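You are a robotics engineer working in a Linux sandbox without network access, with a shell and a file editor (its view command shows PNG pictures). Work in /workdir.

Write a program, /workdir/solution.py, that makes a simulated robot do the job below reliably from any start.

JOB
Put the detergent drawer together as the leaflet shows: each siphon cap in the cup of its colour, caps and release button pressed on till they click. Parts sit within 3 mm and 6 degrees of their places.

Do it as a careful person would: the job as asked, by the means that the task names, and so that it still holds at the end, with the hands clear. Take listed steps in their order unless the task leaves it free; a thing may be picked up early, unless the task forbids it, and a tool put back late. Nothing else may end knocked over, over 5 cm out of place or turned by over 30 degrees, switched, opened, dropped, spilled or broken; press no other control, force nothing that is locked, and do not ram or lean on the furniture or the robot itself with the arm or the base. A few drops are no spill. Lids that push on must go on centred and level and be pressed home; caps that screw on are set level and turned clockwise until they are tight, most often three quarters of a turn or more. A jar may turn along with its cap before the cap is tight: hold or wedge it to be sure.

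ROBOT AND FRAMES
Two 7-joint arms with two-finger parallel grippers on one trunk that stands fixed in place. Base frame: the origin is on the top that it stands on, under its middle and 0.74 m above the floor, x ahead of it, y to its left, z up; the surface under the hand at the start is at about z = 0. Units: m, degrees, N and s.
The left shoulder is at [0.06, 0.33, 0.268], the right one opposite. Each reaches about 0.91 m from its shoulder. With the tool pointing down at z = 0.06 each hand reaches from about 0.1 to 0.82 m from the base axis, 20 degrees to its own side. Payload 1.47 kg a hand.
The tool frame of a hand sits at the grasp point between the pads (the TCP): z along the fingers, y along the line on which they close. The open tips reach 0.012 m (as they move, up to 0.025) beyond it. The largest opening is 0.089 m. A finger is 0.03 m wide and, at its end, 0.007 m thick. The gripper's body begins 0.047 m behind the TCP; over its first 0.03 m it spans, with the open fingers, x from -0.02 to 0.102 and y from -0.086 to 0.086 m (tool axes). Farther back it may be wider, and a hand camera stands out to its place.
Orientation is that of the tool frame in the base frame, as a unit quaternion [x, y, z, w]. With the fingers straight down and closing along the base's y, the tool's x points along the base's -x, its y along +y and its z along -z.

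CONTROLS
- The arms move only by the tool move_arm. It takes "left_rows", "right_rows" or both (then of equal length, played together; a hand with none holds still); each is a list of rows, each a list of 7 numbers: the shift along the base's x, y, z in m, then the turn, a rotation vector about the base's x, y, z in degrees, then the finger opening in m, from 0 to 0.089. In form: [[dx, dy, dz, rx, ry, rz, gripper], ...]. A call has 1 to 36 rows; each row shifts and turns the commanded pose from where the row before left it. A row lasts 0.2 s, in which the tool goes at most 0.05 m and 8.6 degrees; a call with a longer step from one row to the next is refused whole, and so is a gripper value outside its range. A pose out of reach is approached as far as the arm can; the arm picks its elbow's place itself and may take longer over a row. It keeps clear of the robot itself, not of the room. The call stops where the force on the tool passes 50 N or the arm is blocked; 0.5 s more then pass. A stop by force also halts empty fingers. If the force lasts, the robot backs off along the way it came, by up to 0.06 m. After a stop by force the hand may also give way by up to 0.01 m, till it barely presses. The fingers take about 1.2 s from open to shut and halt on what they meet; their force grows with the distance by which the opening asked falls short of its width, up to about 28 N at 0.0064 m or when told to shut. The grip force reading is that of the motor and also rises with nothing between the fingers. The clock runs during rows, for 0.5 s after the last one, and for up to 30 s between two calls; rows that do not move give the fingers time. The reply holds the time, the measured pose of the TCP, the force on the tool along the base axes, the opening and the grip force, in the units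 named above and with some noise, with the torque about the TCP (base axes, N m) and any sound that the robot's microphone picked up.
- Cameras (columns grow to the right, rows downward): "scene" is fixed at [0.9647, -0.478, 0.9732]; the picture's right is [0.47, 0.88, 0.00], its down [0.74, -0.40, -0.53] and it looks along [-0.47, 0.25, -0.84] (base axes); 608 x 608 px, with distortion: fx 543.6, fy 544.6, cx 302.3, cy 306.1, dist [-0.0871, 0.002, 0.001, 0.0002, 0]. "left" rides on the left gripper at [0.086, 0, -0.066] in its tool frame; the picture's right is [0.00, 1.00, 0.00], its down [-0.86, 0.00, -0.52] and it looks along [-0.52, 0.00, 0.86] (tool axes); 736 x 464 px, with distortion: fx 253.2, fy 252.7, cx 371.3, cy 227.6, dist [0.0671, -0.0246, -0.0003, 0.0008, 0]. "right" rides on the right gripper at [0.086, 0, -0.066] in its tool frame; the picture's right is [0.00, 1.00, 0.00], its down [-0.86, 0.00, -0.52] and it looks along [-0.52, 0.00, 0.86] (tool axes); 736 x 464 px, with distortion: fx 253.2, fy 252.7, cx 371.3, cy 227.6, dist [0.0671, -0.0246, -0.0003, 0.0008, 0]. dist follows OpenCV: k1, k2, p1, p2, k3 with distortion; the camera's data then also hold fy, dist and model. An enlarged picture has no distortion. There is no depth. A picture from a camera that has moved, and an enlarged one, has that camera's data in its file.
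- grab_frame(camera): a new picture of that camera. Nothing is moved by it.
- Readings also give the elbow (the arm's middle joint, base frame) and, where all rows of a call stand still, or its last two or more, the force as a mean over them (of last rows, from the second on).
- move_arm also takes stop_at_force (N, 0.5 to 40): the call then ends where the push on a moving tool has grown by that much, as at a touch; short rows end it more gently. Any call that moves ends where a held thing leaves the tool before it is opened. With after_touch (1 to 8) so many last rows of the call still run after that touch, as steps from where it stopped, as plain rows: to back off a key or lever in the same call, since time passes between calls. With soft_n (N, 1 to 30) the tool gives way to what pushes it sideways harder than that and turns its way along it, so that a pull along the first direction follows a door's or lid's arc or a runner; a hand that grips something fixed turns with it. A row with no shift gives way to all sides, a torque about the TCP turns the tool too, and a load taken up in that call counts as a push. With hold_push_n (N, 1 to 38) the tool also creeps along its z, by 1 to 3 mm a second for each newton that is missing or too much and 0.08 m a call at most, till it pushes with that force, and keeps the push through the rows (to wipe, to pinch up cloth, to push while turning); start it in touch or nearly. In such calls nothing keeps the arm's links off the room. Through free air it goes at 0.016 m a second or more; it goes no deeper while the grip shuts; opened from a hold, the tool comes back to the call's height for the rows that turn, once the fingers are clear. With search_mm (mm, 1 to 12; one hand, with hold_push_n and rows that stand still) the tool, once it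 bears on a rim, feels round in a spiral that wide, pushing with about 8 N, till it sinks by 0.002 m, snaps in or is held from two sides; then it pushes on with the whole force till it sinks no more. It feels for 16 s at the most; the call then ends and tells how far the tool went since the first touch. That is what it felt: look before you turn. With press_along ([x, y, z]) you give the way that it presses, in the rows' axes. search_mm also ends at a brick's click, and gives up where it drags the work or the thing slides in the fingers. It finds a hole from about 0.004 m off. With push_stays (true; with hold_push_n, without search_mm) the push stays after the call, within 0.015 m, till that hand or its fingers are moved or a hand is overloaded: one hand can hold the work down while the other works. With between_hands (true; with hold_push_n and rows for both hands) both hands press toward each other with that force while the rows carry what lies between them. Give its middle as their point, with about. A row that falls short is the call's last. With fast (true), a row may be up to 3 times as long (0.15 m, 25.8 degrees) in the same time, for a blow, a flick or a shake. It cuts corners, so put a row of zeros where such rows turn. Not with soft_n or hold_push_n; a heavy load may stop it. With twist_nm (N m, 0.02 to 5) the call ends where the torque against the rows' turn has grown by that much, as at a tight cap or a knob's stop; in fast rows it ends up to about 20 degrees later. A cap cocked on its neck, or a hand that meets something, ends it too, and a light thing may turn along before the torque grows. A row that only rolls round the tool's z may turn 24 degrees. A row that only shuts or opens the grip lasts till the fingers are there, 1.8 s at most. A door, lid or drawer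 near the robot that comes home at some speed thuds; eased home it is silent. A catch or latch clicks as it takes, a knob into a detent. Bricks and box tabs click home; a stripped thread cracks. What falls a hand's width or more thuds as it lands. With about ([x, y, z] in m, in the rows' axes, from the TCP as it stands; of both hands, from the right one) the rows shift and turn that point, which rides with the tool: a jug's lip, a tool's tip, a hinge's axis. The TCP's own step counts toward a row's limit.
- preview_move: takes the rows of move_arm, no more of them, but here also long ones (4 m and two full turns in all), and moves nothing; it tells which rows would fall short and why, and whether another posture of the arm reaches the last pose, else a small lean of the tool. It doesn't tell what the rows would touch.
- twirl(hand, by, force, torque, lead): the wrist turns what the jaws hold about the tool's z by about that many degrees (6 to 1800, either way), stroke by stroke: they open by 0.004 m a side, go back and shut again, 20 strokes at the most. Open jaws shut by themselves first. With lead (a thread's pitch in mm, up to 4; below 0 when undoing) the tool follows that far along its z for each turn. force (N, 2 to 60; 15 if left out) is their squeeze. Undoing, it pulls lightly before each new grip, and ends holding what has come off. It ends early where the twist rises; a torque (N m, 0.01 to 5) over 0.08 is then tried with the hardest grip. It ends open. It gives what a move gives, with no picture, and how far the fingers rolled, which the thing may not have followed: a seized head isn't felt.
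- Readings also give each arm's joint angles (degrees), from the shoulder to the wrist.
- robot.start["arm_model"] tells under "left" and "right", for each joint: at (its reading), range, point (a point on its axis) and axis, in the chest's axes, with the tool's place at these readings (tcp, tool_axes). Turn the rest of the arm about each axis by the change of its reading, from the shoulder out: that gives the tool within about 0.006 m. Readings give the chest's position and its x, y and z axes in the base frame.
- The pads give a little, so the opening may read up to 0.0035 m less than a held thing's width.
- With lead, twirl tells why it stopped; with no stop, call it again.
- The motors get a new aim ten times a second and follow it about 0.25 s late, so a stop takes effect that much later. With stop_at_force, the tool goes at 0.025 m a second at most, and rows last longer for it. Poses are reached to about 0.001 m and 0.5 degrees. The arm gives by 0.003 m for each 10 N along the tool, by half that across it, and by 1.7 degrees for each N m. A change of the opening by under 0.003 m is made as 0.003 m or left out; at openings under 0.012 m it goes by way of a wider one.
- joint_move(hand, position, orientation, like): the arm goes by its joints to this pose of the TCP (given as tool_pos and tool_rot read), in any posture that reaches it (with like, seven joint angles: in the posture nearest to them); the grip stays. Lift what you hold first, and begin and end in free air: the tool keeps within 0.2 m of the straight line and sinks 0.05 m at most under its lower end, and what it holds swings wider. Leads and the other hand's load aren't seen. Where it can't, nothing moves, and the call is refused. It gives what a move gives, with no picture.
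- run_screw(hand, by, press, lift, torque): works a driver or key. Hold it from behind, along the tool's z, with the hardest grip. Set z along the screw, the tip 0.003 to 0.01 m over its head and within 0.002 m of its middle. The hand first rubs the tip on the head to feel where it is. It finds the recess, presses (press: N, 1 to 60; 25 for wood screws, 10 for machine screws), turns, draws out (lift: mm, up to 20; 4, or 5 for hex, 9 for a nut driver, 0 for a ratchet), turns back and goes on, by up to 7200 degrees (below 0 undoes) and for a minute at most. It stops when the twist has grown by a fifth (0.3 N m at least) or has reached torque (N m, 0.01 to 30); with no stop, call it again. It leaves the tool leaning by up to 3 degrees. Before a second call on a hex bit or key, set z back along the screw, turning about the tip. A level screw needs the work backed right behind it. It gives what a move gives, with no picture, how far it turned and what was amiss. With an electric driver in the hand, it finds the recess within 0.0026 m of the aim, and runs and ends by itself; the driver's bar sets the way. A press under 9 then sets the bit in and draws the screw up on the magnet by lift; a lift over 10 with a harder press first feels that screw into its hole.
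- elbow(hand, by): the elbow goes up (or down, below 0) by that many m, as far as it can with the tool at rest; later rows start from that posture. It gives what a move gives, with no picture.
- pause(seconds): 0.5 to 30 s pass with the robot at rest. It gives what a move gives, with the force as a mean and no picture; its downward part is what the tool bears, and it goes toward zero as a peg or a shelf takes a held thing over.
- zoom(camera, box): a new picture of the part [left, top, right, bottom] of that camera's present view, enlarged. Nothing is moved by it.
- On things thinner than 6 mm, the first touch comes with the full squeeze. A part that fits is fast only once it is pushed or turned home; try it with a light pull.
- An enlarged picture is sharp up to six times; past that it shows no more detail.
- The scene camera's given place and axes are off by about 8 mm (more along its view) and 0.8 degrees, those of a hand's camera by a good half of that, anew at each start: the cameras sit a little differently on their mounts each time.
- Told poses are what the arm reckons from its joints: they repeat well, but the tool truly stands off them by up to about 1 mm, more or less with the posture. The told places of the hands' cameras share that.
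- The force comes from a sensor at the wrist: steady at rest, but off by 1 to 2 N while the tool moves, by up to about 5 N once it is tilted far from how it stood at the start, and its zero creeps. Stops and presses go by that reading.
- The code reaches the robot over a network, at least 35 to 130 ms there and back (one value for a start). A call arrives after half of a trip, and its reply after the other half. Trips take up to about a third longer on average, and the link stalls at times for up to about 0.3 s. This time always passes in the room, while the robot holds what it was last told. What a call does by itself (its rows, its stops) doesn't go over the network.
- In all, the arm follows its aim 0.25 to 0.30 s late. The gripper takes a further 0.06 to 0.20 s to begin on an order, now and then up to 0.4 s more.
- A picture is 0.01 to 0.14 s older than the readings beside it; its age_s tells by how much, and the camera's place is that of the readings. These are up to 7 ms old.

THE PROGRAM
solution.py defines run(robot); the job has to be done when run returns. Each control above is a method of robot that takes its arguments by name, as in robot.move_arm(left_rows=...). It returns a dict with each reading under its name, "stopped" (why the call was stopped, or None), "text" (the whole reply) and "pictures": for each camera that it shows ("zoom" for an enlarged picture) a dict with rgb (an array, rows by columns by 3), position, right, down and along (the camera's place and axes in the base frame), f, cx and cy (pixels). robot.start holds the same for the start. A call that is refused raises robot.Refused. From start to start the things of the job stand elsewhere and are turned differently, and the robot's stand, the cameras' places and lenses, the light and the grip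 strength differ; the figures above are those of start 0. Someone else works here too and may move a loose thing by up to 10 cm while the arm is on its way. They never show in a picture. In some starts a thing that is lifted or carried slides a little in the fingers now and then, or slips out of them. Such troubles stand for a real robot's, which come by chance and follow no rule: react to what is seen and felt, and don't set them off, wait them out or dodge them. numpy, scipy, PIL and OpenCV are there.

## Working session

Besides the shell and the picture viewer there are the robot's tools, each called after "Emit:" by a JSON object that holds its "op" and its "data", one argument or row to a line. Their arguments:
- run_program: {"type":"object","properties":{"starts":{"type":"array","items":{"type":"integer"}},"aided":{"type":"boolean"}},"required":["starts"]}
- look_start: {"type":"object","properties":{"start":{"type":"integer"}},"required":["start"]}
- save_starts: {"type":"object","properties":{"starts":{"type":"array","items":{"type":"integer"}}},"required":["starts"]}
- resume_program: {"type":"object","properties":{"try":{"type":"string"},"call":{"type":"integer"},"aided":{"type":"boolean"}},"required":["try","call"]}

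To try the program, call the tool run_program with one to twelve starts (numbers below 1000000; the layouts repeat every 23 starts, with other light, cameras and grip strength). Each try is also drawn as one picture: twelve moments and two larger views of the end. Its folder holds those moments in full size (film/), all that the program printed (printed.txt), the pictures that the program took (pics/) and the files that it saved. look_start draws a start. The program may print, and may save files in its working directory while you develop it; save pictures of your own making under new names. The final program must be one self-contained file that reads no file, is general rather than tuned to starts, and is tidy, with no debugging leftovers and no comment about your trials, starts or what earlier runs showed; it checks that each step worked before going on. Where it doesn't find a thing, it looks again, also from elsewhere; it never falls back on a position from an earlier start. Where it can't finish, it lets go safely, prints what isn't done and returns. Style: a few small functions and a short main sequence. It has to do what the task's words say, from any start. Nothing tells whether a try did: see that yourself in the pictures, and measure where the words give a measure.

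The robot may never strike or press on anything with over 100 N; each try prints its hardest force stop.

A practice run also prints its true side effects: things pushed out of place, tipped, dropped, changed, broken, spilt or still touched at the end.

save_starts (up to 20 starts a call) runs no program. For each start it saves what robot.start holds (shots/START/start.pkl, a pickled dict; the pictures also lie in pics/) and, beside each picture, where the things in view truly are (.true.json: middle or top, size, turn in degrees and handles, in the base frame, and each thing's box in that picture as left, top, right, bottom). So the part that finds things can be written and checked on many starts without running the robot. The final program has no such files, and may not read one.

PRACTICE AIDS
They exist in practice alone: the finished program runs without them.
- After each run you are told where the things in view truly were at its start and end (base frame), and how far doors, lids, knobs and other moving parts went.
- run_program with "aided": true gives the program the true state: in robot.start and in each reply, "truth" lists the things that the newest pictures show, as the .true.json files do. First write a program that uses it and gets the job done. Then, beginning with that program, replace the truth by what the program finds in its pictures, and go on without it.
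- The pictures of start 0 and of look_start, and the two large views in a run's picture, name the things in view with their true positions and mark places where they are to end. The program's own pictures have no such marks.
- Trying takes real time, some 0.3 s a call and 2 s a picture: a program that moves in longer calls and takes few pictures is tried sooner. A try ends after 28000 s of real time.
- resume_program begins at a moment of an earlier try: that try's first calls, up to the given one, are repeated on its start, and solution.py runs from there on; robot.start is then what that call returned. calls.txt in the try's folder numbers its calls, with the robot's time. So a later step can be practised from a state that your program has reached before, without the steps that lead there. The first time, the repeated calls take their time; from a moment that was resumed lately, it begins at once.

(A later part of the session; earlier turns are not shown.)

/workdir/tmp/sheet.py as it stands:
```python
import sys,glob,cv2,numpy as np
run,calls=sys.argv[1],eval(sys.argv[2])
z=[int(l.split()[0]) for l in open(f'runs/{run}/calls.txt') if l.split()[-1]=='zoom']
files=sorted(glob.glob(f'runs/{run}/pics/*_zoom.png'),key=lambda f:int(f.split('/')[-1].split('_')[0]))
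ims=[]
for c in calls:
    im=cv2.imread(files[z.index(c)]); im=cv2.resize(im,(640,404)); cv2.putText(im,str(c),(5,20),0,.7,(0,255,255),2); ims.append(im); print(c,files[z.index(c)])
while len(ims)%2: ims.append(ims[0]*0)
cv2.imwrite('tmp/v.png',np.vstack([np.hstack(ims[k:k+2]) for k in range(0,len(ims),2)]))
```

```bash
cd /workdir && cat tmp/ends.py && cat > tmp/ends057.txt <<'EOF'
412 255 -412 23 114 253 -409 32 114 264 -360 31 115 246 -465 20 114 217 -399 20 114 234 -437 45 114 300 -512 30 114 256 -487 30 -94 211 -387 30 -68 194 -352 39 -122
413 368 304 23 -40 370 302 32 -40 383 253 31 -40 353 355 20 -40 408 308 20 -40 376 336 45 -40 283 374 30 -40 334 371 30 129 418 300 30 -88 449 277 39 143
414 378 -255 23 -161 374 -256 32 19 327 -242 31 -161 430 -268 20 -161 362 -291 20 -160 402 -278 45 -161 482 -218 30 -161 453 -260 30 109 350 -296 30 36 313 -311 39 68
415 335 353 23 135 333 355 32 -45 326 405 31 -45 345 301 20 135 295 352 20 135 324 322 45 135 413 275 30 135 362 284 30 -50 286 361 30 42 257 388 39 32
416 334 -169 23 -53 336 -172 32 -53 335 -222 31 127 331 -115 20 -53 374 -174 20 -54 349 -140 45 -54 268 -80 30 -53 317 -96 30 57 382 -184 30 -19 406 -214 39 66
417 294 345 23 -101 293 342 32 -101 257 308 31 -102 332 383 20 -101 318 313 20 -101 326 354 45 -102 316 454 30 -101 336 407 30 89 315 300 30 -89 310 262 39 -49
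418 271 -502 23 -12 274 -503 32 -12 307 -540 31 -12 234 -464 20 -12 304 -479 20 -12 263 -470 45 -12 163 -478 30 -12 210 -459 30 -60 317 -482 30 36 355 -488 39 -46
419 328 -376 23 -121 326 -379 32 -121 280 -399 31 59 376 -354 20 -121 339 -415 20 -121 361 -380 45 -121 385 -282 30 -121 388 -333 30 -58 333 -426 30 3 314 -461 39 -166
420 254 232 23 -1 258 232 32 -1 298 202 31 -1 210 261 20 0 282 261 20 -1 240 261 45 -1 144 233 30 -1 186 262 30 44 295 260 30 138 334 262 39 -46
422 230 -476 23 -53 232 -479 32 -53 232 -529 31 -53 228 -423 20 -53 271 -481 20 -53 246 -448 45 -53 164 -388 30 -53 213 -404 30 -96 279 -491 30 38 302 -521 39 -90
423 334 -293 23 -43 337 -295 32 -43 346 -344 31 137 322 -241 20 -43 375 -291 20 -43 344 -262 45 -43 254 -218 30 -43 305 -225 30 -76 384 -300 30 28 414 -325 39 -83
EOF
python3 tmp/ends.py tmp/ends057.txt; cmp solution.py sol_clean_057.py && echo same
```

```text
import numpy as np,sys
# order: drawer, divider, flap, softener cup, bleach cup, cover, front, blue cap, green cap, button ; x y z yaw
SEAT=[(0,0,32),(40,-29.5,31),(-48,29.5,20),(24,29.5,20),(-18,29.5,45),(-113.4,0,30),(-72,29.5,30),(37,29.5,30),(76,31,39)]
MOD=[180,180,360,360,360,360,0,0,0]
for line in open(sys.argv[1]):
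    s,*v=line.split(); v=np.array(v,float).reshape(10,4); a=np.radians(v[0,3]); R=np.array([[np.cos(a),-np.sin(a)],[np.sin(a),np.cos(a)]])
    loc=(v[1:,:2]-v[0,:2])@R-[3.5,0]; d=np.linalg.norm(np.c_[loc,v[1:,2]]-SEAT,axis=1)
    y=[abs((t-v[0,3]+m/2)%m-m/2) if m else 0 for t,m in zip(v[1:,3],MOD)]
    print(s,'worst mm %.1f'%d.max(),'worst deg %.0f'%max(y),d.round(1))
412 worst mm 0.6 worst deg 1 [0.6 0.4 0.4 0.2 0.3 0.5 0.4 0.6 0.3]
413 worst mm 1.0 worst deg 0 [0.7 0.8 0.2 0.9 0.2 1.  0.6 0.6 0.4]
414 worst mm 1.2 worst deg 1 [0.7 0.8 0.5 0.9 0.7 1.2 0.9 0.7 0.8]
415 worst mm 1.0 worst deg 0 [0.7 1.  0.7 0.5 0.4 0.4 0.6 0.5 0.7]
416 worst mm 1.7 worst deg 1 [0.2 1.7 0.7 0.8 0.4 1.2 0.9 0.4 0.6]
417 worst mm 1.5 worst deg 1 [0.5 0.3 0.6 0.7 0.5 1.5 0.4 0.4 1.2]
418 worst mm 1.3 worst deg 0 [0.5 0.4 0.4 0.1 0.1 1.3 0.2 0.5 0.3]
419 worst mm 1.3 worst deg 0 [0.2 1.  1.  0.3 1.3 0.4 0.8 0.6 1. ]
420 worst mm 1.3 worst deg 1 [0.5 1.1 1.3 0.  0.7 0.9 0.7 0.8 0.4]
422 worst mm 1.8 worst deg 0 [0.2 0.8 1.3 1.2 1.8 0.3 0.8 1.1 0.6]
423 worst mm 1.1 worst deg 0 [0.6 0.4 0.4 1.1 0.7 0.4 1.  1.  0.8]
same
```

View /workdir/runs/057_start412/film.png

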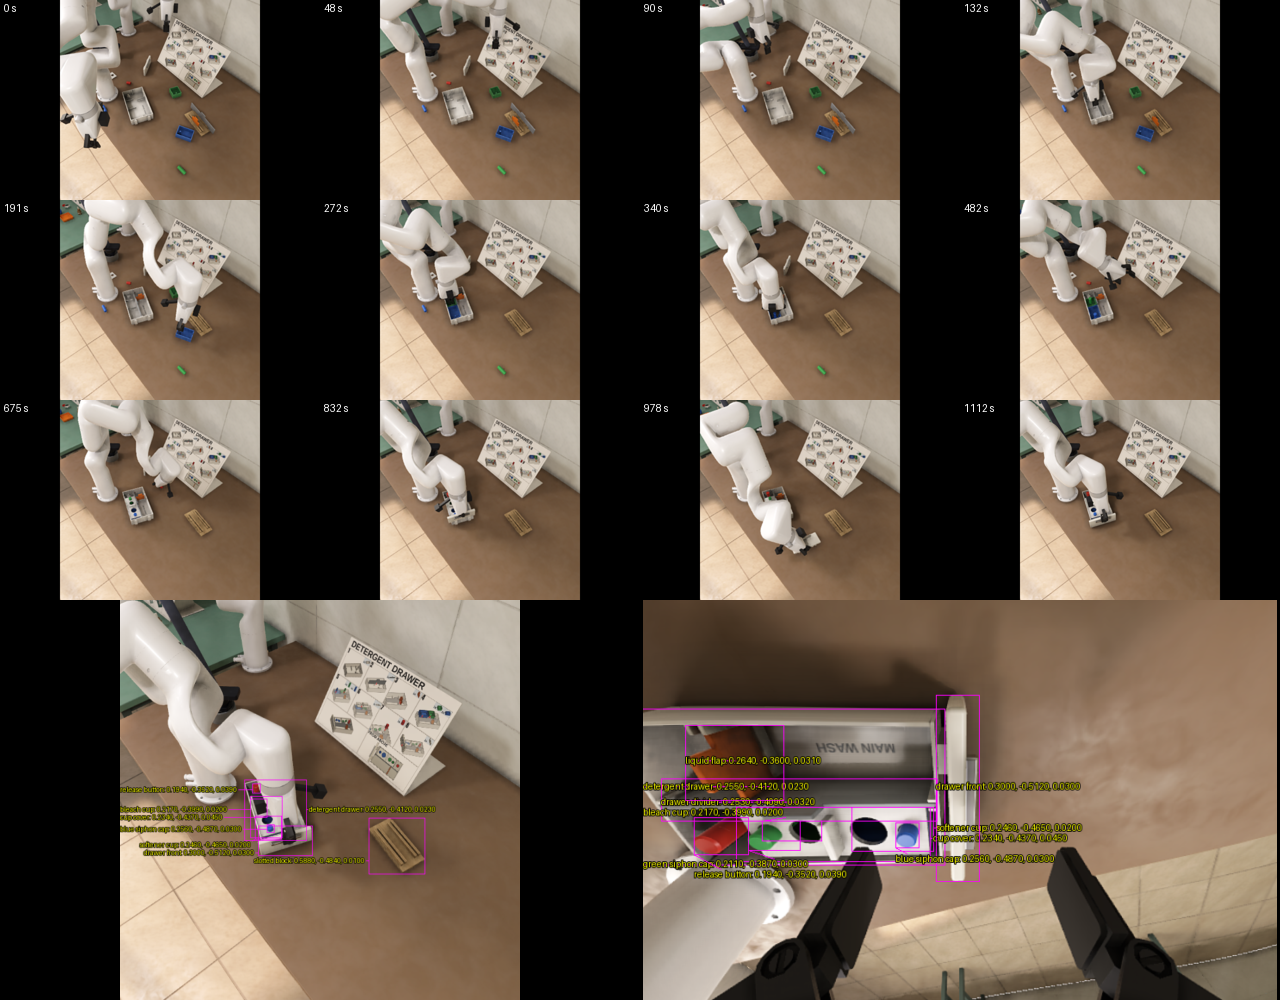

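Emit:
{"op": "run_program", "data": {
  "starts": [424,425,426,427,428,429,430,431,432,433,434,444]
}}

```text
start 424: the program ran to its end; ended at 664 s after 446 calls; force stops 0; side effects: none; picture: runs/058_start424/film.png
truly, at the start (base frame, m): detergent drawer middle [0.361, -0.361, 0.023], turned 138.0 degrees; drawer divider middle [0.554, -0.51, 0.036], turned -44.0 degrees; liquid flap middle [0.523, -0.542, 0.035], turned 46.0 degrees; softener cup middle [0.23, -0.446, 0.016], turned -73.0 degrees; bleach cup middle [0.555, -0.668, 0.016], turned -127.0 degrees; cup cover middle [0.188, -0.15, 0.009], turned 48.0 degrees; drawer front middle [0.052, -0.07, 0.029], turned -44.0 degrees; blue siphon cap middle [0.507, -0.39, 0.008], turned 50.0 degrees; green siphon cap middle [0.291, -0.535, 0.008], turned -38.0 degrees; release button middle [0.333, -0.163, 0.009], turned -163.0 degrees; leaflet middle [0.549, -0.142, 0.133], turned -35.0 degrees
truly, at the end (base frame, m): detergent drawer middle [0.365, -0.363, 0.023], turned 139.0 degrees; drawer divider middle [0.362, -0.36, 0.032], turned -41.0 degrees; liquid flap middle [0.352, -0.312, 0.031], turned 139.0 degrees; softener cup middle [0.38, -0.414, 0.02], turned 139.0 degrees; bleach cup middle [0.325, -0.367, 0.02], turned 139.0 degrees; cup cover middle [0.356, -0.395, 0.045], turned 139.0 degrees; drawer front middle [0.448, -0.435, 0.03], turned 139.0 degrees; blue siphon cap middle [0.398, -0.43, 0.03], turned -89.0 degrees; green siphon cap middle [0.315, -0.359, 0.03], turned 54.0 degrees; release button middle [0.285, -0.334, 0.039], turned -149.0 degrees; slotted block middle [0.538, -0.526, 0.01], turned -44.0 degrees; leaflet middle [0.549, -0.142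, 0.133], turned -35.0 degrees
green cup: it is not where it was

start 425: the program ran to its end; ended at 736 s after 485 calls; force stops 0; side effects: none; picture: runs/058_start425/film.png
truly, at the start (base frame, m): detergent drawer middle [0.327, -0.242, 0.023], turned 43.0 degrees; drawer divider middle [0.613, -0.423, 0.036], turned -16.0 degrees; liquid flap middle [0.601, -0.465, 0.035], turned 74.0 degrees; softener cup middle [0.428, -0.376, 0.016], turned -7.0 degrees; bleach cup middle [0.304, -0.566, 0.016], turned 17.0 degrees; cup cover middle [0.075, -0.149, 0.009], turned -138.0 degrees; drawer front middle [0.218, -0.096, 0.029], turned -126.0 degrees; blue siphon cap middle [0.322, -0.094, 0.008], turned 127.0 degrees; green siphon cap middle [0.61, -0.611, 0.008], turned -94.0 degrees; release button middle [0.168, -0.346, 0.009], turned 32.0 degrees; leaflet middle [0.551, -0.07, 0.133], turned -51.0 degrees; slotted block middle [0.607, -0.444, 0.01], turned -16.0 degrees
truly, at the end (base frame, m): detergent drawer middle [0.332, -0.241, 0.023], turned 43.0 degrees; drawer divider middle [0.334, -0.239, 0.032], turned 43.0 degrees; liquid flap middle [0.384, -0.233, 0.031], turned 43.0 degrees; softener cup middle [0.28, -0.249, 0.02], turned 43.0 degrees; bleach cup middle [0.333, -0.201, 0.02], turned 43.0 degrees; cup cover middle [0.302, -0.229, 0.045], turned 43.0 degrees; drawer front middle [0.251, -0.315, 0.03], turned 43.0 degrees; blue siphon cap middle [0.262, -0.266, 0.03], turned 76.0 degrees; green siphon cap middle [0.342, -0.192, 0.03], turned 2.0 degrees; release button middle [0.369, -0.164, 0.039], turned 124.0 degrees; slotted block middle [0.607, -0.444, 0.01], turned -16.0 degrees; leaflet middle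 [0.551, -0.07, 0.133], turned -51.0 degrees
button: no way there
button: no way there

start 426: the program ran to its end; ended at 817 s after 388 calls; force stops 0; side effects: none; picture: runs/058_start426/film.png
truly, at the start (base frame, m): detergent drawer middle [0.482, -0.254, 0.023], turned -122.0 degrees; drawer divider middle [0.221, -0.141, 0.036], turned 121.0 degrees; liquid flap middle [0.259, -0.119, 0.035], turned -149.0 degrees; softener cup middle [0.375, 0.015, 0.016], turned -64.0 degrees; bleach cup middle [0.276, -0.301, 0.016], turned -109.0 degrees; cup cover middle [0.522, -0.501, 0.009], turned -107.0 degrees; drawer front middle [0.616, -0.299, 0.029], turned 129.0 degrees; blue siphon cap middle [0.326, -0.231, 0.008], turned -176.0 degrees; green siphon cap middle [0.087, -0.209, 0.008], turned 179.0 degrees; release button middle [0.327, -0.43, 0.009], turned -165.0 degrees; leaflet middle [0.251, -0.557, 0.133], turned 137.0 degrees; slotted block middle [0.24, -0.13, 0.01], turned 121.0 degrees
truly, at the end (base frame, m): detergent drawer middle [0.488, -0.252, 0.023], turned -122.0 degrees; drawer divider middle [0.486, -0.255, 0.032], turned 58.0 degrees; liquid flap middle [0.44, -0.274, 0.031], turned -122.0 degrees; softener cup middle [0.537, -0.23, 0.02], turned -122.0 degrees; bleach cup middle [0.498, -0.291, 0.02], turned -122.0 degrees; cup cover middle [0.567, -0.295, 0.018], turned -125.0 degrees; drawer front middle [0.616, -0.299, 0.029], turned 130.0 degrees; blue siphon cap middle [0.549, -0.21, 0.03], turned -96.0 degrees; green siphon cap middle [0.491, -0.302, 0.03], turned 42.0 degrees; release button middle [0.327, -0.43, 0.009], turned -165.0 degrees; slotted block middle [0.239, -0.131,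 0.01], turned 121.0 degrees; leaflet middle [0.251, -0.557, 0.133], turned 137.0 degrees
blue cap: it has slipped out of the fingers
cover: it has slipped out of the fingers
cover: the fingers missed it
cover: the fingers had no room to take it
cover: the fingers had no room to take it
cover: the fingers had no room to take it
cover: the fingers had no room to take it
cover: the fingers had no room to take it
cover: the fingers had no room to take it
cover: the fingers had no room to take it
cover: the fingers had no room to take it
cover: the fingers had no room to take it
cover: the fingers had no room to take it
cover: the fingers had no room to take it
cover: the fingers had no room to take it
cover: the fingers had no room to take it
cover: the fingers had no room to take it
the cover could not be fitted; not done: cover, button, front

start 427: the program ran to its end; ended at 1058 s after 419 calls; force stops 0; side effects: none; picture: runs/058_start427/film.png
truly, at the start (base frame, m): detergent drawer middle [0.382, -0.265, 0.023], turned -124.0 degrees; drawer divider middle [0.485, -0.437, 0.036], turned -15.0 degrees; liquid flap middle [0.474, -0.479, 0.035], turned 75.0 degrees; softener cup middle [0.158, -0.268, 0.016], turned -27.0 degrees; bleach cup middle [0.673, -0.513, 0.016], turned 165.0 degrees; cup cover middle [0.213, 0.034, 0.009], turned 135.0 degrees; drawer front middle [0.152, -0.118, 0.029], turned 16.0 degrees; blue siphon cap middle [0.31, -0.082, 0.008], turned 33.0 degrees; green siphon cap middle [0.582, -0.608, 0.008], turned -49.0 degrees; release button middle [0.358, -0.123, 0.009], turned -11.0 degrees; leaflet middle [0.503, -0.019, 0.133], turned -51.0 degrees; slotted block middle [0.48, -0.458, 0.01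], turned -15.0 degrees
truly, at the end (base frame, m): detergent drawer middle [0.383, -0.265, 0.023], turned -124.0 degrees; drawer divider middle [0.381, -0.269, 0.032], turned 56.0 degrees; liquid flap middle [0.334, -0.285, 0.031], turned 56.0 degrees; softener cup middle [0.432, -0.245, 0.02], turned -124.0 degrees; bleach cup middle [0.392, -0.305, 0.02], turned -123.0 degrees; cup cover middle [0.213, 0.034, 0.009], turned 135.0 degrees; drawer front middle [0.152, -0.118, 0.029], turned 16.0 degrees; blue siphon cap middle [0.504, -0.193, 0.008], turned -125.0 degrees; green siphon cap middle [0.582, -0.608, 0.008], turned -49.0 degrees; release button middle [0.358, -0.123, 0.009], turned -11.0 degrees
not found: divider
blue cup: it has slipped out of the fingers
blue cap: it has slipped out of the fingers
blue cap: it is not where it was
blue cap: it is not where it was
blue cap: it is not where it was
blue cap: no way there
blue cap: the fingers had no room to take it
blue cap: the fingers had no room to take it
blue cap: the fingers had no room to take it
blue cap: the fingers had no room to take it
blue cap: the fingers had no room to take it
blue cap: the fingers had no room to take it
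blue cap: no way there
blue cap: no way there
blue cap: no way there
blue cap: no way there
the blue cap could not be fitted; not done: blue cap, green cap, cover, button, front

start 428: the program ran to its end; ended at 694 s after 473 calls; force stops 0; side effects: none; picture: runs/058_start428/film.png
truly, at the start (base frame, m): detergent drawer middle [0.294, -0.295, 0.023], turned 104.0 degrees; drawer divider middle [0.529, -0.394, 0.036], turned -45.0 degrees; liquid flap middle [0.498, -0.426, 0.035], turned 45.0 degrees; softener cup middle [0.594, -0.639, 0.016], turned -43.0 degrees; bleach cup middle [0.727, -0.484, 0.016], turned -141.0 degrees; cup cover middle [0.119, -0.122, 0.009], turned -95.0 degrees; drawer front middle [0.203, 0.029, 0.029], turned 152.0 degrees; blue siphon cap middle [0.388, -0.205, 0.008], turned -39.0 degrees; green siphon cap middle [0.374, -0.525, 0.008], turned 88.0 degrees; release button middle [0.489, -0.256, 0.009], turned -3.0 degrees; leaflet middle [0.533, -0.074, 0.133], turned -43.0 degrees; slotted block middle [0.514, -0.41, 0.01], turned -45.0 degrees
truly, at the end (base frame, m): detergent drawer middle [0.295, -0.295, 0.023], turned 104.0 degrees; drawer divider middle [0.295, -0.292, 0.032], turned -76.0 degrees; liquid flap middle [0.313, -0.246, 0.031], turned 104.0 degrees; softener cup middle [0.279, -0.345, 0.02], turned 104.0 degrees; bleach cup middle [0.261, -0.276, 0.02], turned 104.0 degrees; cup cover middle [0.271, -0.317, 0.045], turned 105.0 degrees; drawer front middle [0.323, -0.402, 0.03], turned 104.0 degrees; blue siphon cap middle [0.284, -0.369, 0.03], turned -65.0 degrees; green siphon cap middle [0.258, -0.263, 0.03], turned -111.0 degrees; release button middle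 [0.246, -0.226, 0.039], turned -49.0 degrees; slotted block middle [0.514, -0.41, 0.01], turned -45.0 degrees; leaflet middle [0.533, -0.074, 0.133], turned -43.0 degrees
green cap: it has slipped out of the fingers

start 429: the program ran to its end; ended at 648 s after 414 calls; force stops 0; side effects: none; picture: runs/058_start429/film.png
truly, at the start (base frame, m): detergent drawer middle [0.302, 0.234, 0.023], turned -167.0 degrees; drawer divider middle [0.174, 0.022, 0.036], turned -139.0 degrees; liquid flap middle [0.145, 0.055, 0.035], turned -49.0 degrees; softener cup middle [0.208, 0.404, 0.016], turned 77.0 degrees; bleach cup middle [0.065, -0.123, 0.016], turned 99.0 degrees; cup cover middle [0.307, 0.508, 0.009], turned 100.0 degrees; drawer front middle [0.506, 0.526, 0.029], turned -176.0 degrees; blue siphon cap middle [0.405, 0.472, 0.008], turned -139.0 degrees; release button middle [0.498, 0.333, 0.009], turned 52.0 degrees; leaflet middle [0.518, 0.098, 0.133], turned -138.0 degrees; slotted block middle [0.159, 0.039, 0.01], turned -139.0 degrees
truly, at the end (base frame, m): detergent drawer middle [0.309, 0.231, 0.023], turned -167.0 degrees; drawer divider middle [0.305, 0.23, 0.032], turned 13.0 degrees; liquid flap middle [0.259, 0.25, 0.031], turned 13.0 degrees; softener cup middle [0.359, 0.212, 0.02], turned -166.0 degrees; bleach cup middle [0.289, 0.196, 0.02], turned -167.0 degrees; cup cover middle [0.329, 0.206, 0.045], turned -167.0 degrees; drawer front middle [0.416, 0.257, 0.03], turned -167.0 degrees; blue siphon cap middle [0.382, 0.218, 0.03], turned -49.0 degrees; green siphon cap middle [0.276, 0.193, 0.03], turned 114.0 degrees; release button middle [0.239, 0.183, 0.039], turned -3.0 degrees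; leaflet middle [0.518, 0.098, 0.133], turned -138.0 degrees; cordless toothbrush middle [-0.451, -0.497, 0.143], turned -135.0 degrees; slotted block middle [0.159, 0.039, 0.01], turned -139.0 degrees; cordless flosser middle [-0.514, -0.56, 0.141], turned -135.0 degrees

start 430: the program ran to its end; ended at 573 s after 398 calls; force stops 0; side effects: none; picture: runs/058_start430/film.png
truly, at the start (base frame, m): detergent drawer middle [0.379, 0.34, 0.023], turned -44.0 degrees; drawer divider middle [0.207, 0.023, 0.036], turned -116.0 degrees; liquid flap middle [0.167, 0.042, 0.035], turned -26.0 degrees; softener cup middle [0.181, 0.225, 0.016], turned 55.0 degrees; bleach cup middle [0.395, 0.155, 0.016], turned -89.0 degrees; cup cover middle [0.455, 0.582, 0.009], turned 180.0 degrees; drawer front middle [0.585, 0.48, 0.029], turned -167.0 degrees; blue siphon cap middle [0.295, 0.246, 0.008], turned -156.0 degrees; green siphon cap middle [0.29, 0.158, 0.008], turned -145.0 degrees; release button middle [0.508, 0.426, 0.009], turned 57.0 degrees; leaflet middle [0.534, 0.048, 0.133], turned -133.0 degrees; slotted block middle [0.187, 0.032, 0.01], turned -116.0 degrees
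truly, at the end (base frame, m): detergent drawer middle [0.383, 0.34, 0.023], turned -45.0 degrees; drawer divider middle [0.385, 0.338, 0.032], turned -45.0 degrees; liquid flap middle [0.393, 0.288, 0.031], turned 135.0 degrees; softener cup middle [0.372, 0.393, 0.02], turned -45.0 degrees; bleach cup middle [0.423, 0.342, 0.02], turned -45.0 degrees; cup cover middle [0.393, 0.37, 0.045], turned -45.0 degrees; drawer front middle [0.305, 0.418, 0.03], turned -45.0 degrees; blue siphon cap middle [0.355, 0.409, 0.03], turned -48.0 degrees; green siphon cap middle [0.433, 0.333, 0.03], turned -118.0 degrees; release button middle [0.461, 0.306, 0.039], turned -79.0 degrees; leaflet middle [0.534, 0.048, 0.133], turned -133.0 degrees

start 431: the program ran to its end; ended at 541 s after 359 calls; force stops 0; side effects: none; picture: runs/058_start431/film.png
truly, at the start (base frame, m): detergent drawer middle [0.275, -0.452, 0.023], turned -106.0 degrees; drawer divider middle [0.559, -0.517, 0.036], turned -41.0 degrees; liquid flap middle [0.53, -0.55, 0.035], turned 49.0 degrees; softener cup middle [0.709, -0.654, 0.016], turned -34.0 degrees; bleach cup middle [0.442, -0.325, 0.016], turned 106.0 degrees; cup cover middle [0.188, -0.014, 0.009], turned -40.0 degrees; drawer front middle [0.356, -0.149, 0.029], turned 46.0 degrees; blue siphon cap middle [0.379, -0.271, 0.008], turned -105.0 degrees; green siphon cap middle [0.468, -0.609, 0.008], turned 43.0 degrees; release button middle [0.198, -0.279, 0.009], turned 154.0 degrees; leaflet middle [0.583, -0.163, 0.133], turned -51.0 degrees
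truly, at the end (base frame, m): detergent drawer middle [0.278, -0.456, 0.023], turned -106.0 degrees; drawer divider middle [0.277, -0.459, 0.032], turned -106.0 degrees; liquid flap middle [0.237, -0.489, 0.031], turned 74.0 degrees; softener cup middle [0.319, -0.422, 0.02], turned -106.0 degrees; bleach cup middle [0.299, -0.491, 0.02], turned -106.0 degrees; cup cover middle [0.311, -0.45, 0.045], turned -106.0 degrees; drawer front middle [0.309, -0.349, 0.03], turned -106.0 degrees; blue siphon cap middle [0.326, -0.398, 0.03], turned -49.0 degrees; green siphon cap middle [0.295, -0.503, 0.03], turned -21.0 degrees; release button middle [0.286, -0.541, 0.039], turned -141.0 degrees; slotted block middle [0.545, -0.534, 0.01], turned -41.0 degrees; leaflet middle [0.583, -0.163, 0.133], turned -51.0 degrees
cover: it has slipped out of the fingers

start 432: the program ran to its end; ended at 817 s after 575 calls; force stops 0; side effects: none; picture: runs/058_start432/film.png
truly, at the start (base frame, m): detergent drawer middle [0.273, -0.307, 0.023], turned 39.0 degrees; drawer divider middle [0.47, -0.398, 0.036], turned -54.0 degrees; liquid flap middle [0.435, -0.424, 0.035], turned 36.0 degrees; softener cup middle [0.658, -0.459, 0.016], turned -77.0 degrees; bleach cup middle [0.365, -0.539, 0.016], turned -86.0 degrees; cup cover middle [0.13, -0.153, 0.009], turned 26.0 degrees; drawer front middle [0.017, -0.128, 0.029], turned -32.0 degrees; blue siphon cap middle [0.247, -0.094, 0.008], turned 138.0 degrees; green siphon cap middle [0.613, -0.604, 0.008], turned -37.0 degrees; leaflet middle [0.514, -0.082, 0.133], turned -47.0 degrees; slotted block middle [0.453, -0.411, 0.01], turned -54.0 degrees
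truly, at the end (base frame, m): detergent drawer middle [0.284, -0.303, 0.023], turned 38.0 degrees; drawer divider middle [0.286, -0.301, 0.032], turned 38.0 degrees; liquid flap middle [0.336, -0.299, 0.031], turned 38.0 degrees; softener cup middle [0.23, -0.308, 0.02], turned 38.0 degrees; bleach cup middle [0.287, -0.263, 0.02], turned 38.0 degrees; cup cover middle [0.253, -0.288, 0.045], turned 38.0 degrees; drawer front middle [0.197, -0.371, 0.03], turned 38.0 degrees; blue siphon cap middle [0.211, -0.322, 0.03], turned -79.0 degrees; green siphon cap middle [0.297, -0.255, 0.03], turned -92.0 degrees; release button middle [0.327, -0.229, 0.039], turned 118.0 degrees; slotted block middle [0.452, -0.411, 0.01], turned -54.0 degrees; leaflet middle [0.514, -0.082, 0.133], turned -47.0 degrees

start 433: the program ran to its end; ended at 692 s after 437 calls; force stops 0; side effects: none; picture: runs/058_start433/film.png
truly, at the start (base frame, m): detergent drawer middle [0.393, 0.213, 0.023], turned 56.0 degrees; drawer divider middle [0.243, 0.011, 0.036], turned -122.0 degrees; liquid flap middle [0.205, 0.034, 0.035], turned -32.0 degrees; softener cup middle [0.113, 0.092, 0.016], turned 23.0 degrees; bleach cup middle [0.208, 0.262, 0.016], turned -108.0 degrees; cup cover middle [0.385, 0.583, 0.009], turned -161.0 degrees; drawer front middle [0.7, 0.558, 0.029], turned -123.0 degrees; blue siphon cap middle [0.605, 0.353, 0.008], turned -29.0 degrees; green siphon cap middle [0.1, -0.063, 0.008], turned -46.0 degrees; release button middle [0.688, 0.412, 0.009], turned -147.0 degrees; leaflet middle [0.505, 0.024, 0.133], turned -134.0 degrees; slotted block middle [0.224, 0.022, 0.01], turned -122.0 degrees
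truly, at the end (base frame, m): detergent drawer middle [0.397, 0.213, 0.023], turned 56.0 degrees; drawer divider middle [0.399, 0.216, 0.032], turned -124.0 degrees; liquid flap middle [0.446, 0.233, 0.031], turned 56.0 degrees; softener cup middle [0.347, 0.192, 0.02], turned 56.0 degrees; bleach cup middle [0.388, 0.252, 0.02], turned 56.0 degrees; cup cover middle [0.364, 0.217, 0.045], turned 56.0 degrees; drawer front middle [0.336, 0.121, 0.03], turned 56.0 degrees; blue siphon cap middle [0.334, 0.172, 0.03], turned 112.0 degrees; green siphon cap middle [0.395, 0.262, 0.03], turned -68.0 degrees; release button middle [0.415, 0.296, 0.039], turned 39.0 degrees; slotted block middle [0.223, 0.023, 0.01], turned -121.0 degrees; leaflet middle [0.505, 0.024, 0.133], turned -134.0 degrees; cordless toothbrush middle [-0.38, -0.497, 0.143], turned -135.0 degrees; cordless flosser middle [-0.444, -0.561, 0.141], turned -135.0 degrees

start 434: the program ran to its end; ended at 555 s after 375 calls; force stops 0; side effects: none; picture: runs/058_start434/film.png
truly, at the start (base frame, m): detergent drawer middle [0.272, -0.435, 0.023], turned 121.0 degrees; drawer divider middle [0.532, -0.467, 0.036], turned -17.0 degrees; liquid flap middle [0.519, -0.509, 0.035], turned 73.0 degrees; softener cup middle [0.389, -0.347, 0.016], turned 98.0 degrees; bleach cup middle [0.786, -0.532, 0.016], turned 139.0 degrees; cup cover middle [0.169, -0.156, 0.009], turned -31.0 degrees; drawer front middle [0.005, -0.13, 0.029], turned -57.0 degrees; blue siphon cap middle [0.194, -0.051, 0.008], turned 179.0 degrees; green siphon cap middle [0.389, -0.63, 0.008], turned -131.0 degrees; release button middle [0.178, -0.303, 0.009], turned -118.0 degrees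; leaflet middle [0.525, -0.049, 0.133], turned -52.0 degrees; slotted block middle [0.526, -0.488, 0.01], turned -17.0 degrees
truly, at the end (base frame, m): detergent drawer middle [0.273, -0.438, 0.023], turned 120.0 degrees; drawer divider middle [0.271, -0.435, 0.032], turned -60.0 degrees; liquid flap middle [0.276, -0.385, 0.031], turned 120.0 degrees; softener cup middle [0.269, -0.492, 0.02], turned 120.0 degrees; bleach cup middle [0.233, -0.429, 0.02], turned 119.0 degrees; cup cover middle [0.254, -0.465, 0.045], turned 120.0 degrees; drawer front middle [0.328, -0.533, 0.03], turned 120.0 degrees; blue siphon cap middle [0.281, -0.512, 0.03], turned -71.0 degrees; green siphon cap middle [0.227, -0.418, 0.03], turned 177.0 degrees; release button middle [0.206, -0.384, 0.039], turned 109.0 degrees; slotted block middle [0.526, -0.488, 0.01], turned -17.0 degrees

start 444: the program ran to its end; ended at 602 s after 420 calls; force stops 0; side effects: none; picture: runs/058_start444/film.png
truly, at the start (base frame, m): detergent drawer middle [0.274, 0.41, 0.023], turned 22.0 degrees; drawer divider middle [0.249, 0.085, 0.036], turned -107.0 degrees; liquid flap middle [0.207, 0.097, 0.035], turned -17.0 degrees; softener cup middle [0.076, 0.137, 0.016], turned 27.0 degrees; bleach cup middle [0.377, 0.303, 0.016], turned 132.0 degrees; cup cover middle [0.51, 0.346, 0.009], turned 53.0 degrees; drawer front middle [0.523, 0.518, 0.029], turned 94.0 degrees; blue siphon cap middle [0.407, 0.188, 0.008], turned 113.0 degrees; green siphon cap middle [0.191, 0.207, 0.008], turned 101.0 degrees; release button middle [0.43, 0.391, 0.009], turned -149.0 degrees; leaflet middle [0.549, 0.098, 0.133], turned -136.0 degrees; slotted block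 middle [0.228, 0.091, 0.01], turned -107.0 degrees
truly, at the end (base frame, m): detergent drawer middle [0.278, 0.411, 0.023], turned 22.0 degrees; drawer divider middle [0.281, 0.413, 0.032], turned 22.0 degrees; liquid flap middle [0.329, 0.4, 0.031], turned 22.0 degrees; softener cup middle [0.225, 0.422, 0.02], turned 22.0 degrees; bleach cup middle [0.292, 0.449, 0.02], turned 21.0 degrees; cup cover middle [0.253, 0.433, 0.045], turned 22.0 degrees; drawer front middle [0.175, 0.37, 0.03], turned 22.0 degrees; blue siphon cap middle [0.203, 0.413, 0.03], turned 170.0 degrees; green siphon cap middle [0.305, 0.453, 0.03], turned -49.0 degrees; release button middle [0.34, 0.469, 0.039], turned -22.0 degrees; slotted block middle [0.227, 0.091, 0.01], turned -107.0 degrees; cordless toothbrush middle [-0.38, -0.497, 0.143], turned -135.0 degrees; leaflet middle [0.549, 0.098, 0.133], turned -136.0 degrees; cordless flosser middle [-0.444, -0.56, 0.141], turned -135.0 degrees
green cap: it is not where it was
```

```bash
cd /workdir; for r in 058_start426 058_start427; do echo $r; awk '{printf "%s:%s:%s ", $1,int($2),substr($4,1,2)}' runs/$r/calls.txt | tr ' ' '\n' | tail -n 150 | tr '\n' ' '; echo; done
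```

```text
058_start426
239:366:mo 240:370:mo 241:377:jo 242:377:zo 243:377:pr 244:380:mo 245:380:zo 246:382:mo 247:383:mo 248:385:mo 249:385:zo 250:392:jo 251:392:zo 252:396:mo 253:396:zo 254:398:mo 255:399:mo 256:401:mo 257:402:mo 258:404:mo 259:408:jo 260:409:zo 261:409:pr 262:411:mo 263:411:zo 264:413:mo 265:414:mo 266:416:mo 267:416:zo 268:418:jo 269:419:zo 270:419:zo 271:422:mo 272:422:zo 273:422:zo 274:423:mo 275:427:mo 276:427:zo 277:429:mo 278:430:mo 279:432:mo 280:432:zo 281:433:zo 282:435:mo 283:436:jo 284:438:mo 285:441:mo 286:442:mo 287:444:mo 288:447:jo 289:447:zo 290:448:pr 291:451:mo 292:451:zo 293:452:mo 294:454:mo 295:455:mo 296:458:mo 297:458:zo 298:460:jo 299:461:mo 300:463:mo 301:464:jo 302:465:zo 303:468:jo 304:469:zo 305:471:jo 306:471:zo 307:486:jo 308:486:zo 309:486:pr 310:488:mo 311:488:zo 312:490:mo 313:492:mo 314:493:mo 315:494:mo 316:496:mo 317:498:jo 318:499:jo 319:500:zo 320:505:jo 321:505:zo 322:509:jo 323:509:zo 324:526:zo 325:529:jo 326:529:zo 327:535:jo 328:535:zo 329:549:zo 330:553:jo 331:553:zo 332:556:jo 333:556:zo 334:571:zo 335:576:jo 336:577:zo 337:579:jo 338:580:zo 339:595:zo 340:599:jo 341:599:zo 342:605:jo 343:606:zo 344:622:zo 345:626:jo 346:626:zo 347:629:jo 348:629:zo 349:645:zo 350:647:jo 351:648:zo 352:653:jo 353:653:zo 354:668:zo 355:672:jo 356:672:zo 357:674:jo 358:675:zo 359:689:zo 360:694:jo 361:695:zo 362:697:jo 363:698:zo 364:714:zo 365:716:jo 366:717:zo 367:722:jo 368:723:zo 369:738:zo 370:742:jo 371:742:zo 372:745:jo 373:745:zo 374:761:zo 375:766:jo 376:767:zo 377:769:jo 378:770:zo 379:784:zo 380:788:jo 381:788:zo 382:795:jo 383:795:zo 384:810:zo 385:813:jo 386:814:zo 387:816:jo 388:817:zo 
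058_start427
270:472:mo 271:472:zo 272:474:mo 273:475:mo 274:477:mo 275:478:jo 276:479:zo 277:482:jo 278:483:zo 279:487:jo 280:487:zo 281:505:jo 282:506:zo 283:506:pr 284:509:mo 285:509:zo 286:510:mo 287:512:mo 288:513:mo 289:515:jo 290:515:zo 291:519:jo 292:520:zo 293:523:jo 294:524:zo 295:545:jo 296:545:zo 297:545:pr 298:548:mo 299:548:zo 300:549:mo 301:551:mo 302:552:mo 303:554:jo 304:554:zo 305:558:jo 306:559:zo 307:562:jo 308:563:zo 309:578:jo 310:580:jo 311:582:jo 312:587:jo 313:589:jo 314:591:jo 315:591:zo 316:595:jo 317:596:zo 318:598:jo 319:599:zo 320:604:jo 321:605:zo 322:613:mo 323:615:jo 324:616:pr 325:620:mo 326:623:mo 327:625:mo 328:627:mo 329:632:jo 330:638:jo 331:640:jo 332:672:jo 333:675:jo 334:675:zo 335:679:jo 336:679:zo 337:685:jo 338:686:zo 339:705:mo 340:708:jo 341:708:pr 342:713:mo 343:714:mo 344:717:mo 345:719:mo 346:720:jo 347:721:zo 348:724:jo 349:724:zo 350:728:jo 351:728:zo 352:752:mo 353:758:jo 354:758:pr 355:763:mo 356:765:mo 357:767:mo 358:769:mo 359:771:jo 360:771:zo 361:774:jo 362:775:zo 363:779:jo 364:779:zo 365:806:mo 366:811:jo 367:811:pr 368:816:mo 369:819:mo 370:821:mo 371:823:mo 372:825:jo 373:825:zo 374:829:jo 375:829:zo 376:832:jo 377:833:zo 378:865:mo 379:867:jo 380:867:pr 381:872:mo 382:875:mo 383:877:mo 384:880:mo 385:881:jo 386:881:zo 387:888:jo 388:888:zo 389:891:jo 390:891:zo 391:924:mo 392:925:jo 393:925:pr 394:930:mo 395:933:mo 396:935:mo 397:937:mo 398:939:jo 399:939:zo 400:941:jo 401:942:zo 402:945:jo 403:946:zo 404:975:mo 405:977:jo 406:977:pr 407:982:mo 408:985:mo 409:987:mo 410:989:mo 411:990:jo 412:991:zo 413:997:jo 414:997:zo 415:1000:jo 416:1001:zo 417:1024:jo 418:1027:jo 419:1058:jo 
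```

View /workdir/runs/058_start426/film.png

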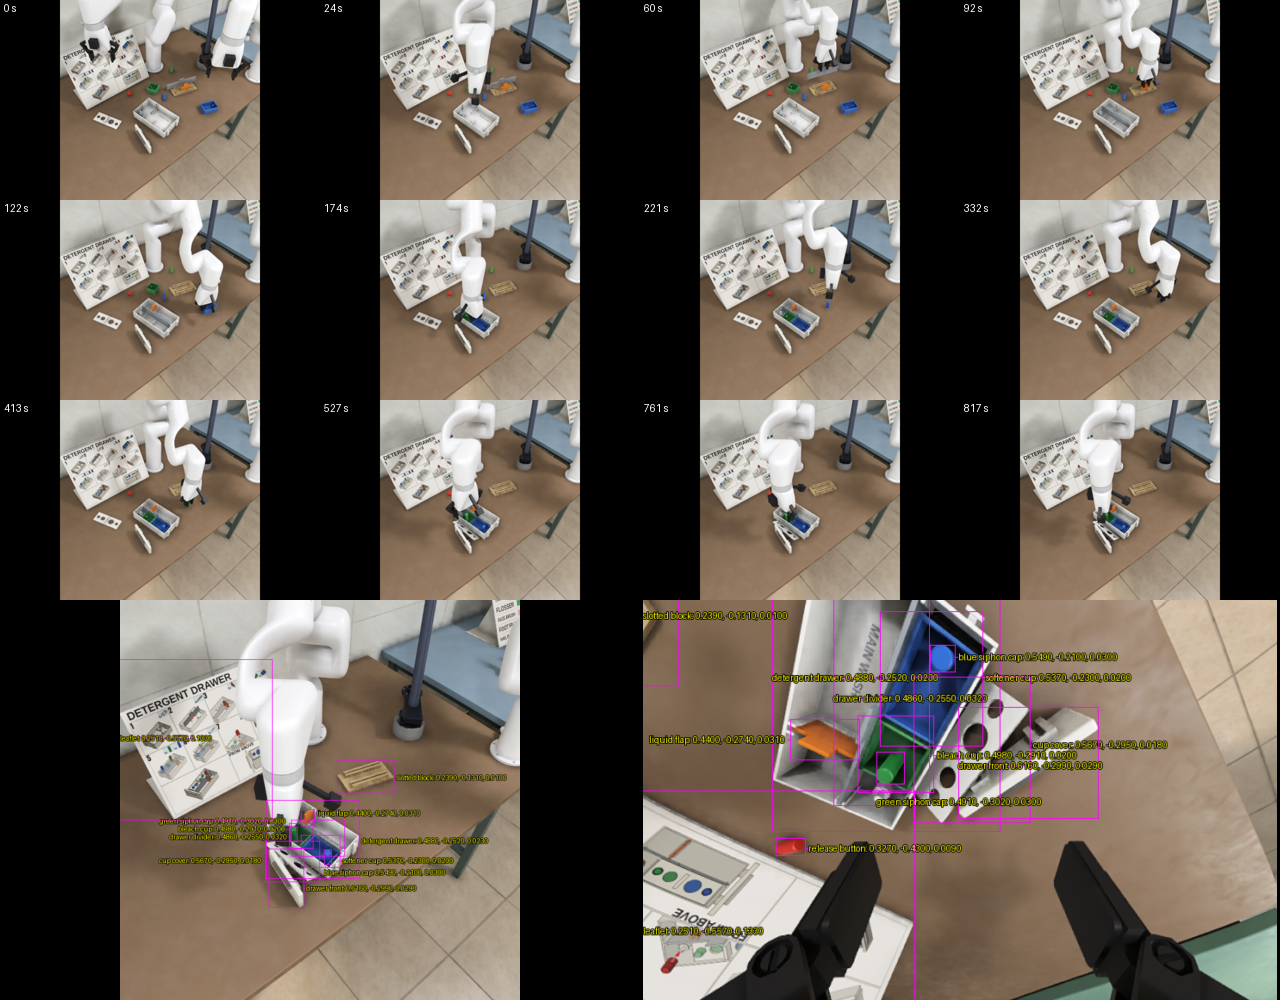

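View /workdir/runs/058_start427/film.png

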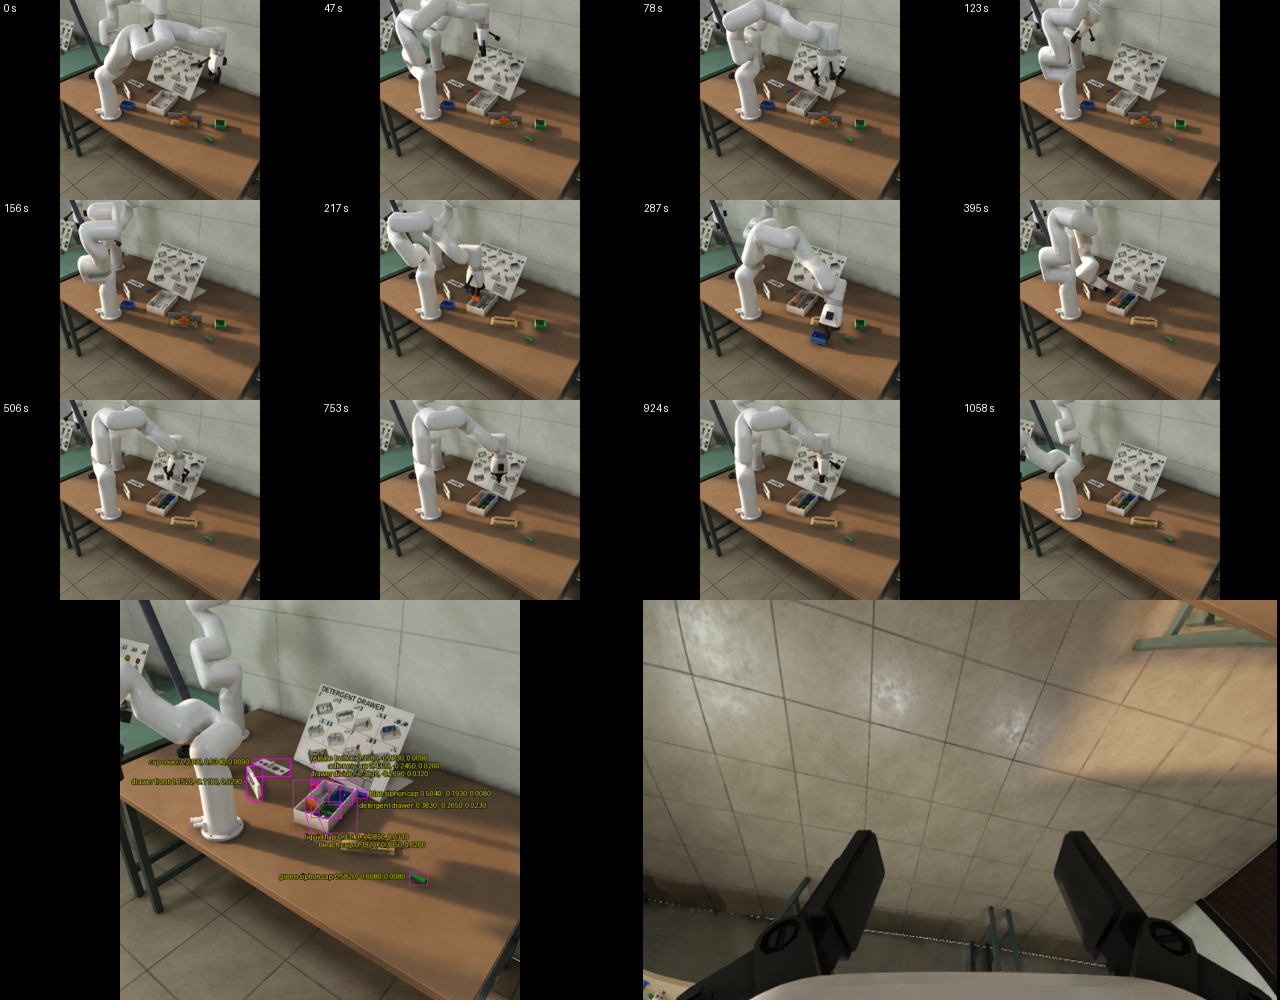

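```bash
cd /workdir && python3 tmp/sheet.py 058_start426 "[302,308,311,319,321,323]" >/dev/null && cp tmp/v.png tmp/v1.png && python3 tmp/sheet.py 058_start427 "[280,282,285,299,338,351,377,416]" > /dev/null; sed -n 60,435p src/c_vision.py | grep -n "def " | tr '\n' ' '
```

```text
9:    def shows(self, colour): 25:    def may_show(self, colour): 30:    def spots(self, colour): 48:def colour_cast(views): 58:def likely_spots(views, colour): 68:def anneal(score, first, scatters, count=500): 78:def find_leaflet(views): 89:    def score(rows, stage): 98:def find_table(views, leaflet): 104:    def centred(frame, way, other): 119:def guesses(view, thing, spot, others): 157:    def __init__(self, view, thing, T, others): 178:    def slopes(self, about): 186:    def peaks(self, reach): 191:        def read(image, aside): 204:def fit(views, thing, T, spread, others=(), axes=np.eye(3)): 229:            def score(steps, stage): 246:def convincing(found): 251:def best_fit(view, thing, tries, others, axes=np.eye(3)): 263:def recognise(views, thing, spot, spread, others): 272:    def __init__(self, views, part, spot, others): 284:    def at(self, chart, points): 288:    def shade(self, eye): 298:    def edge_distances(self, view): 318:    def landed(self, T): 323:    def nudged(self, T, shift, turn): 329:    def score(self, T, blur, rows): 344:    def candidates(self, count=16000): 368:def unearth(views, part, spot, others): 
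```

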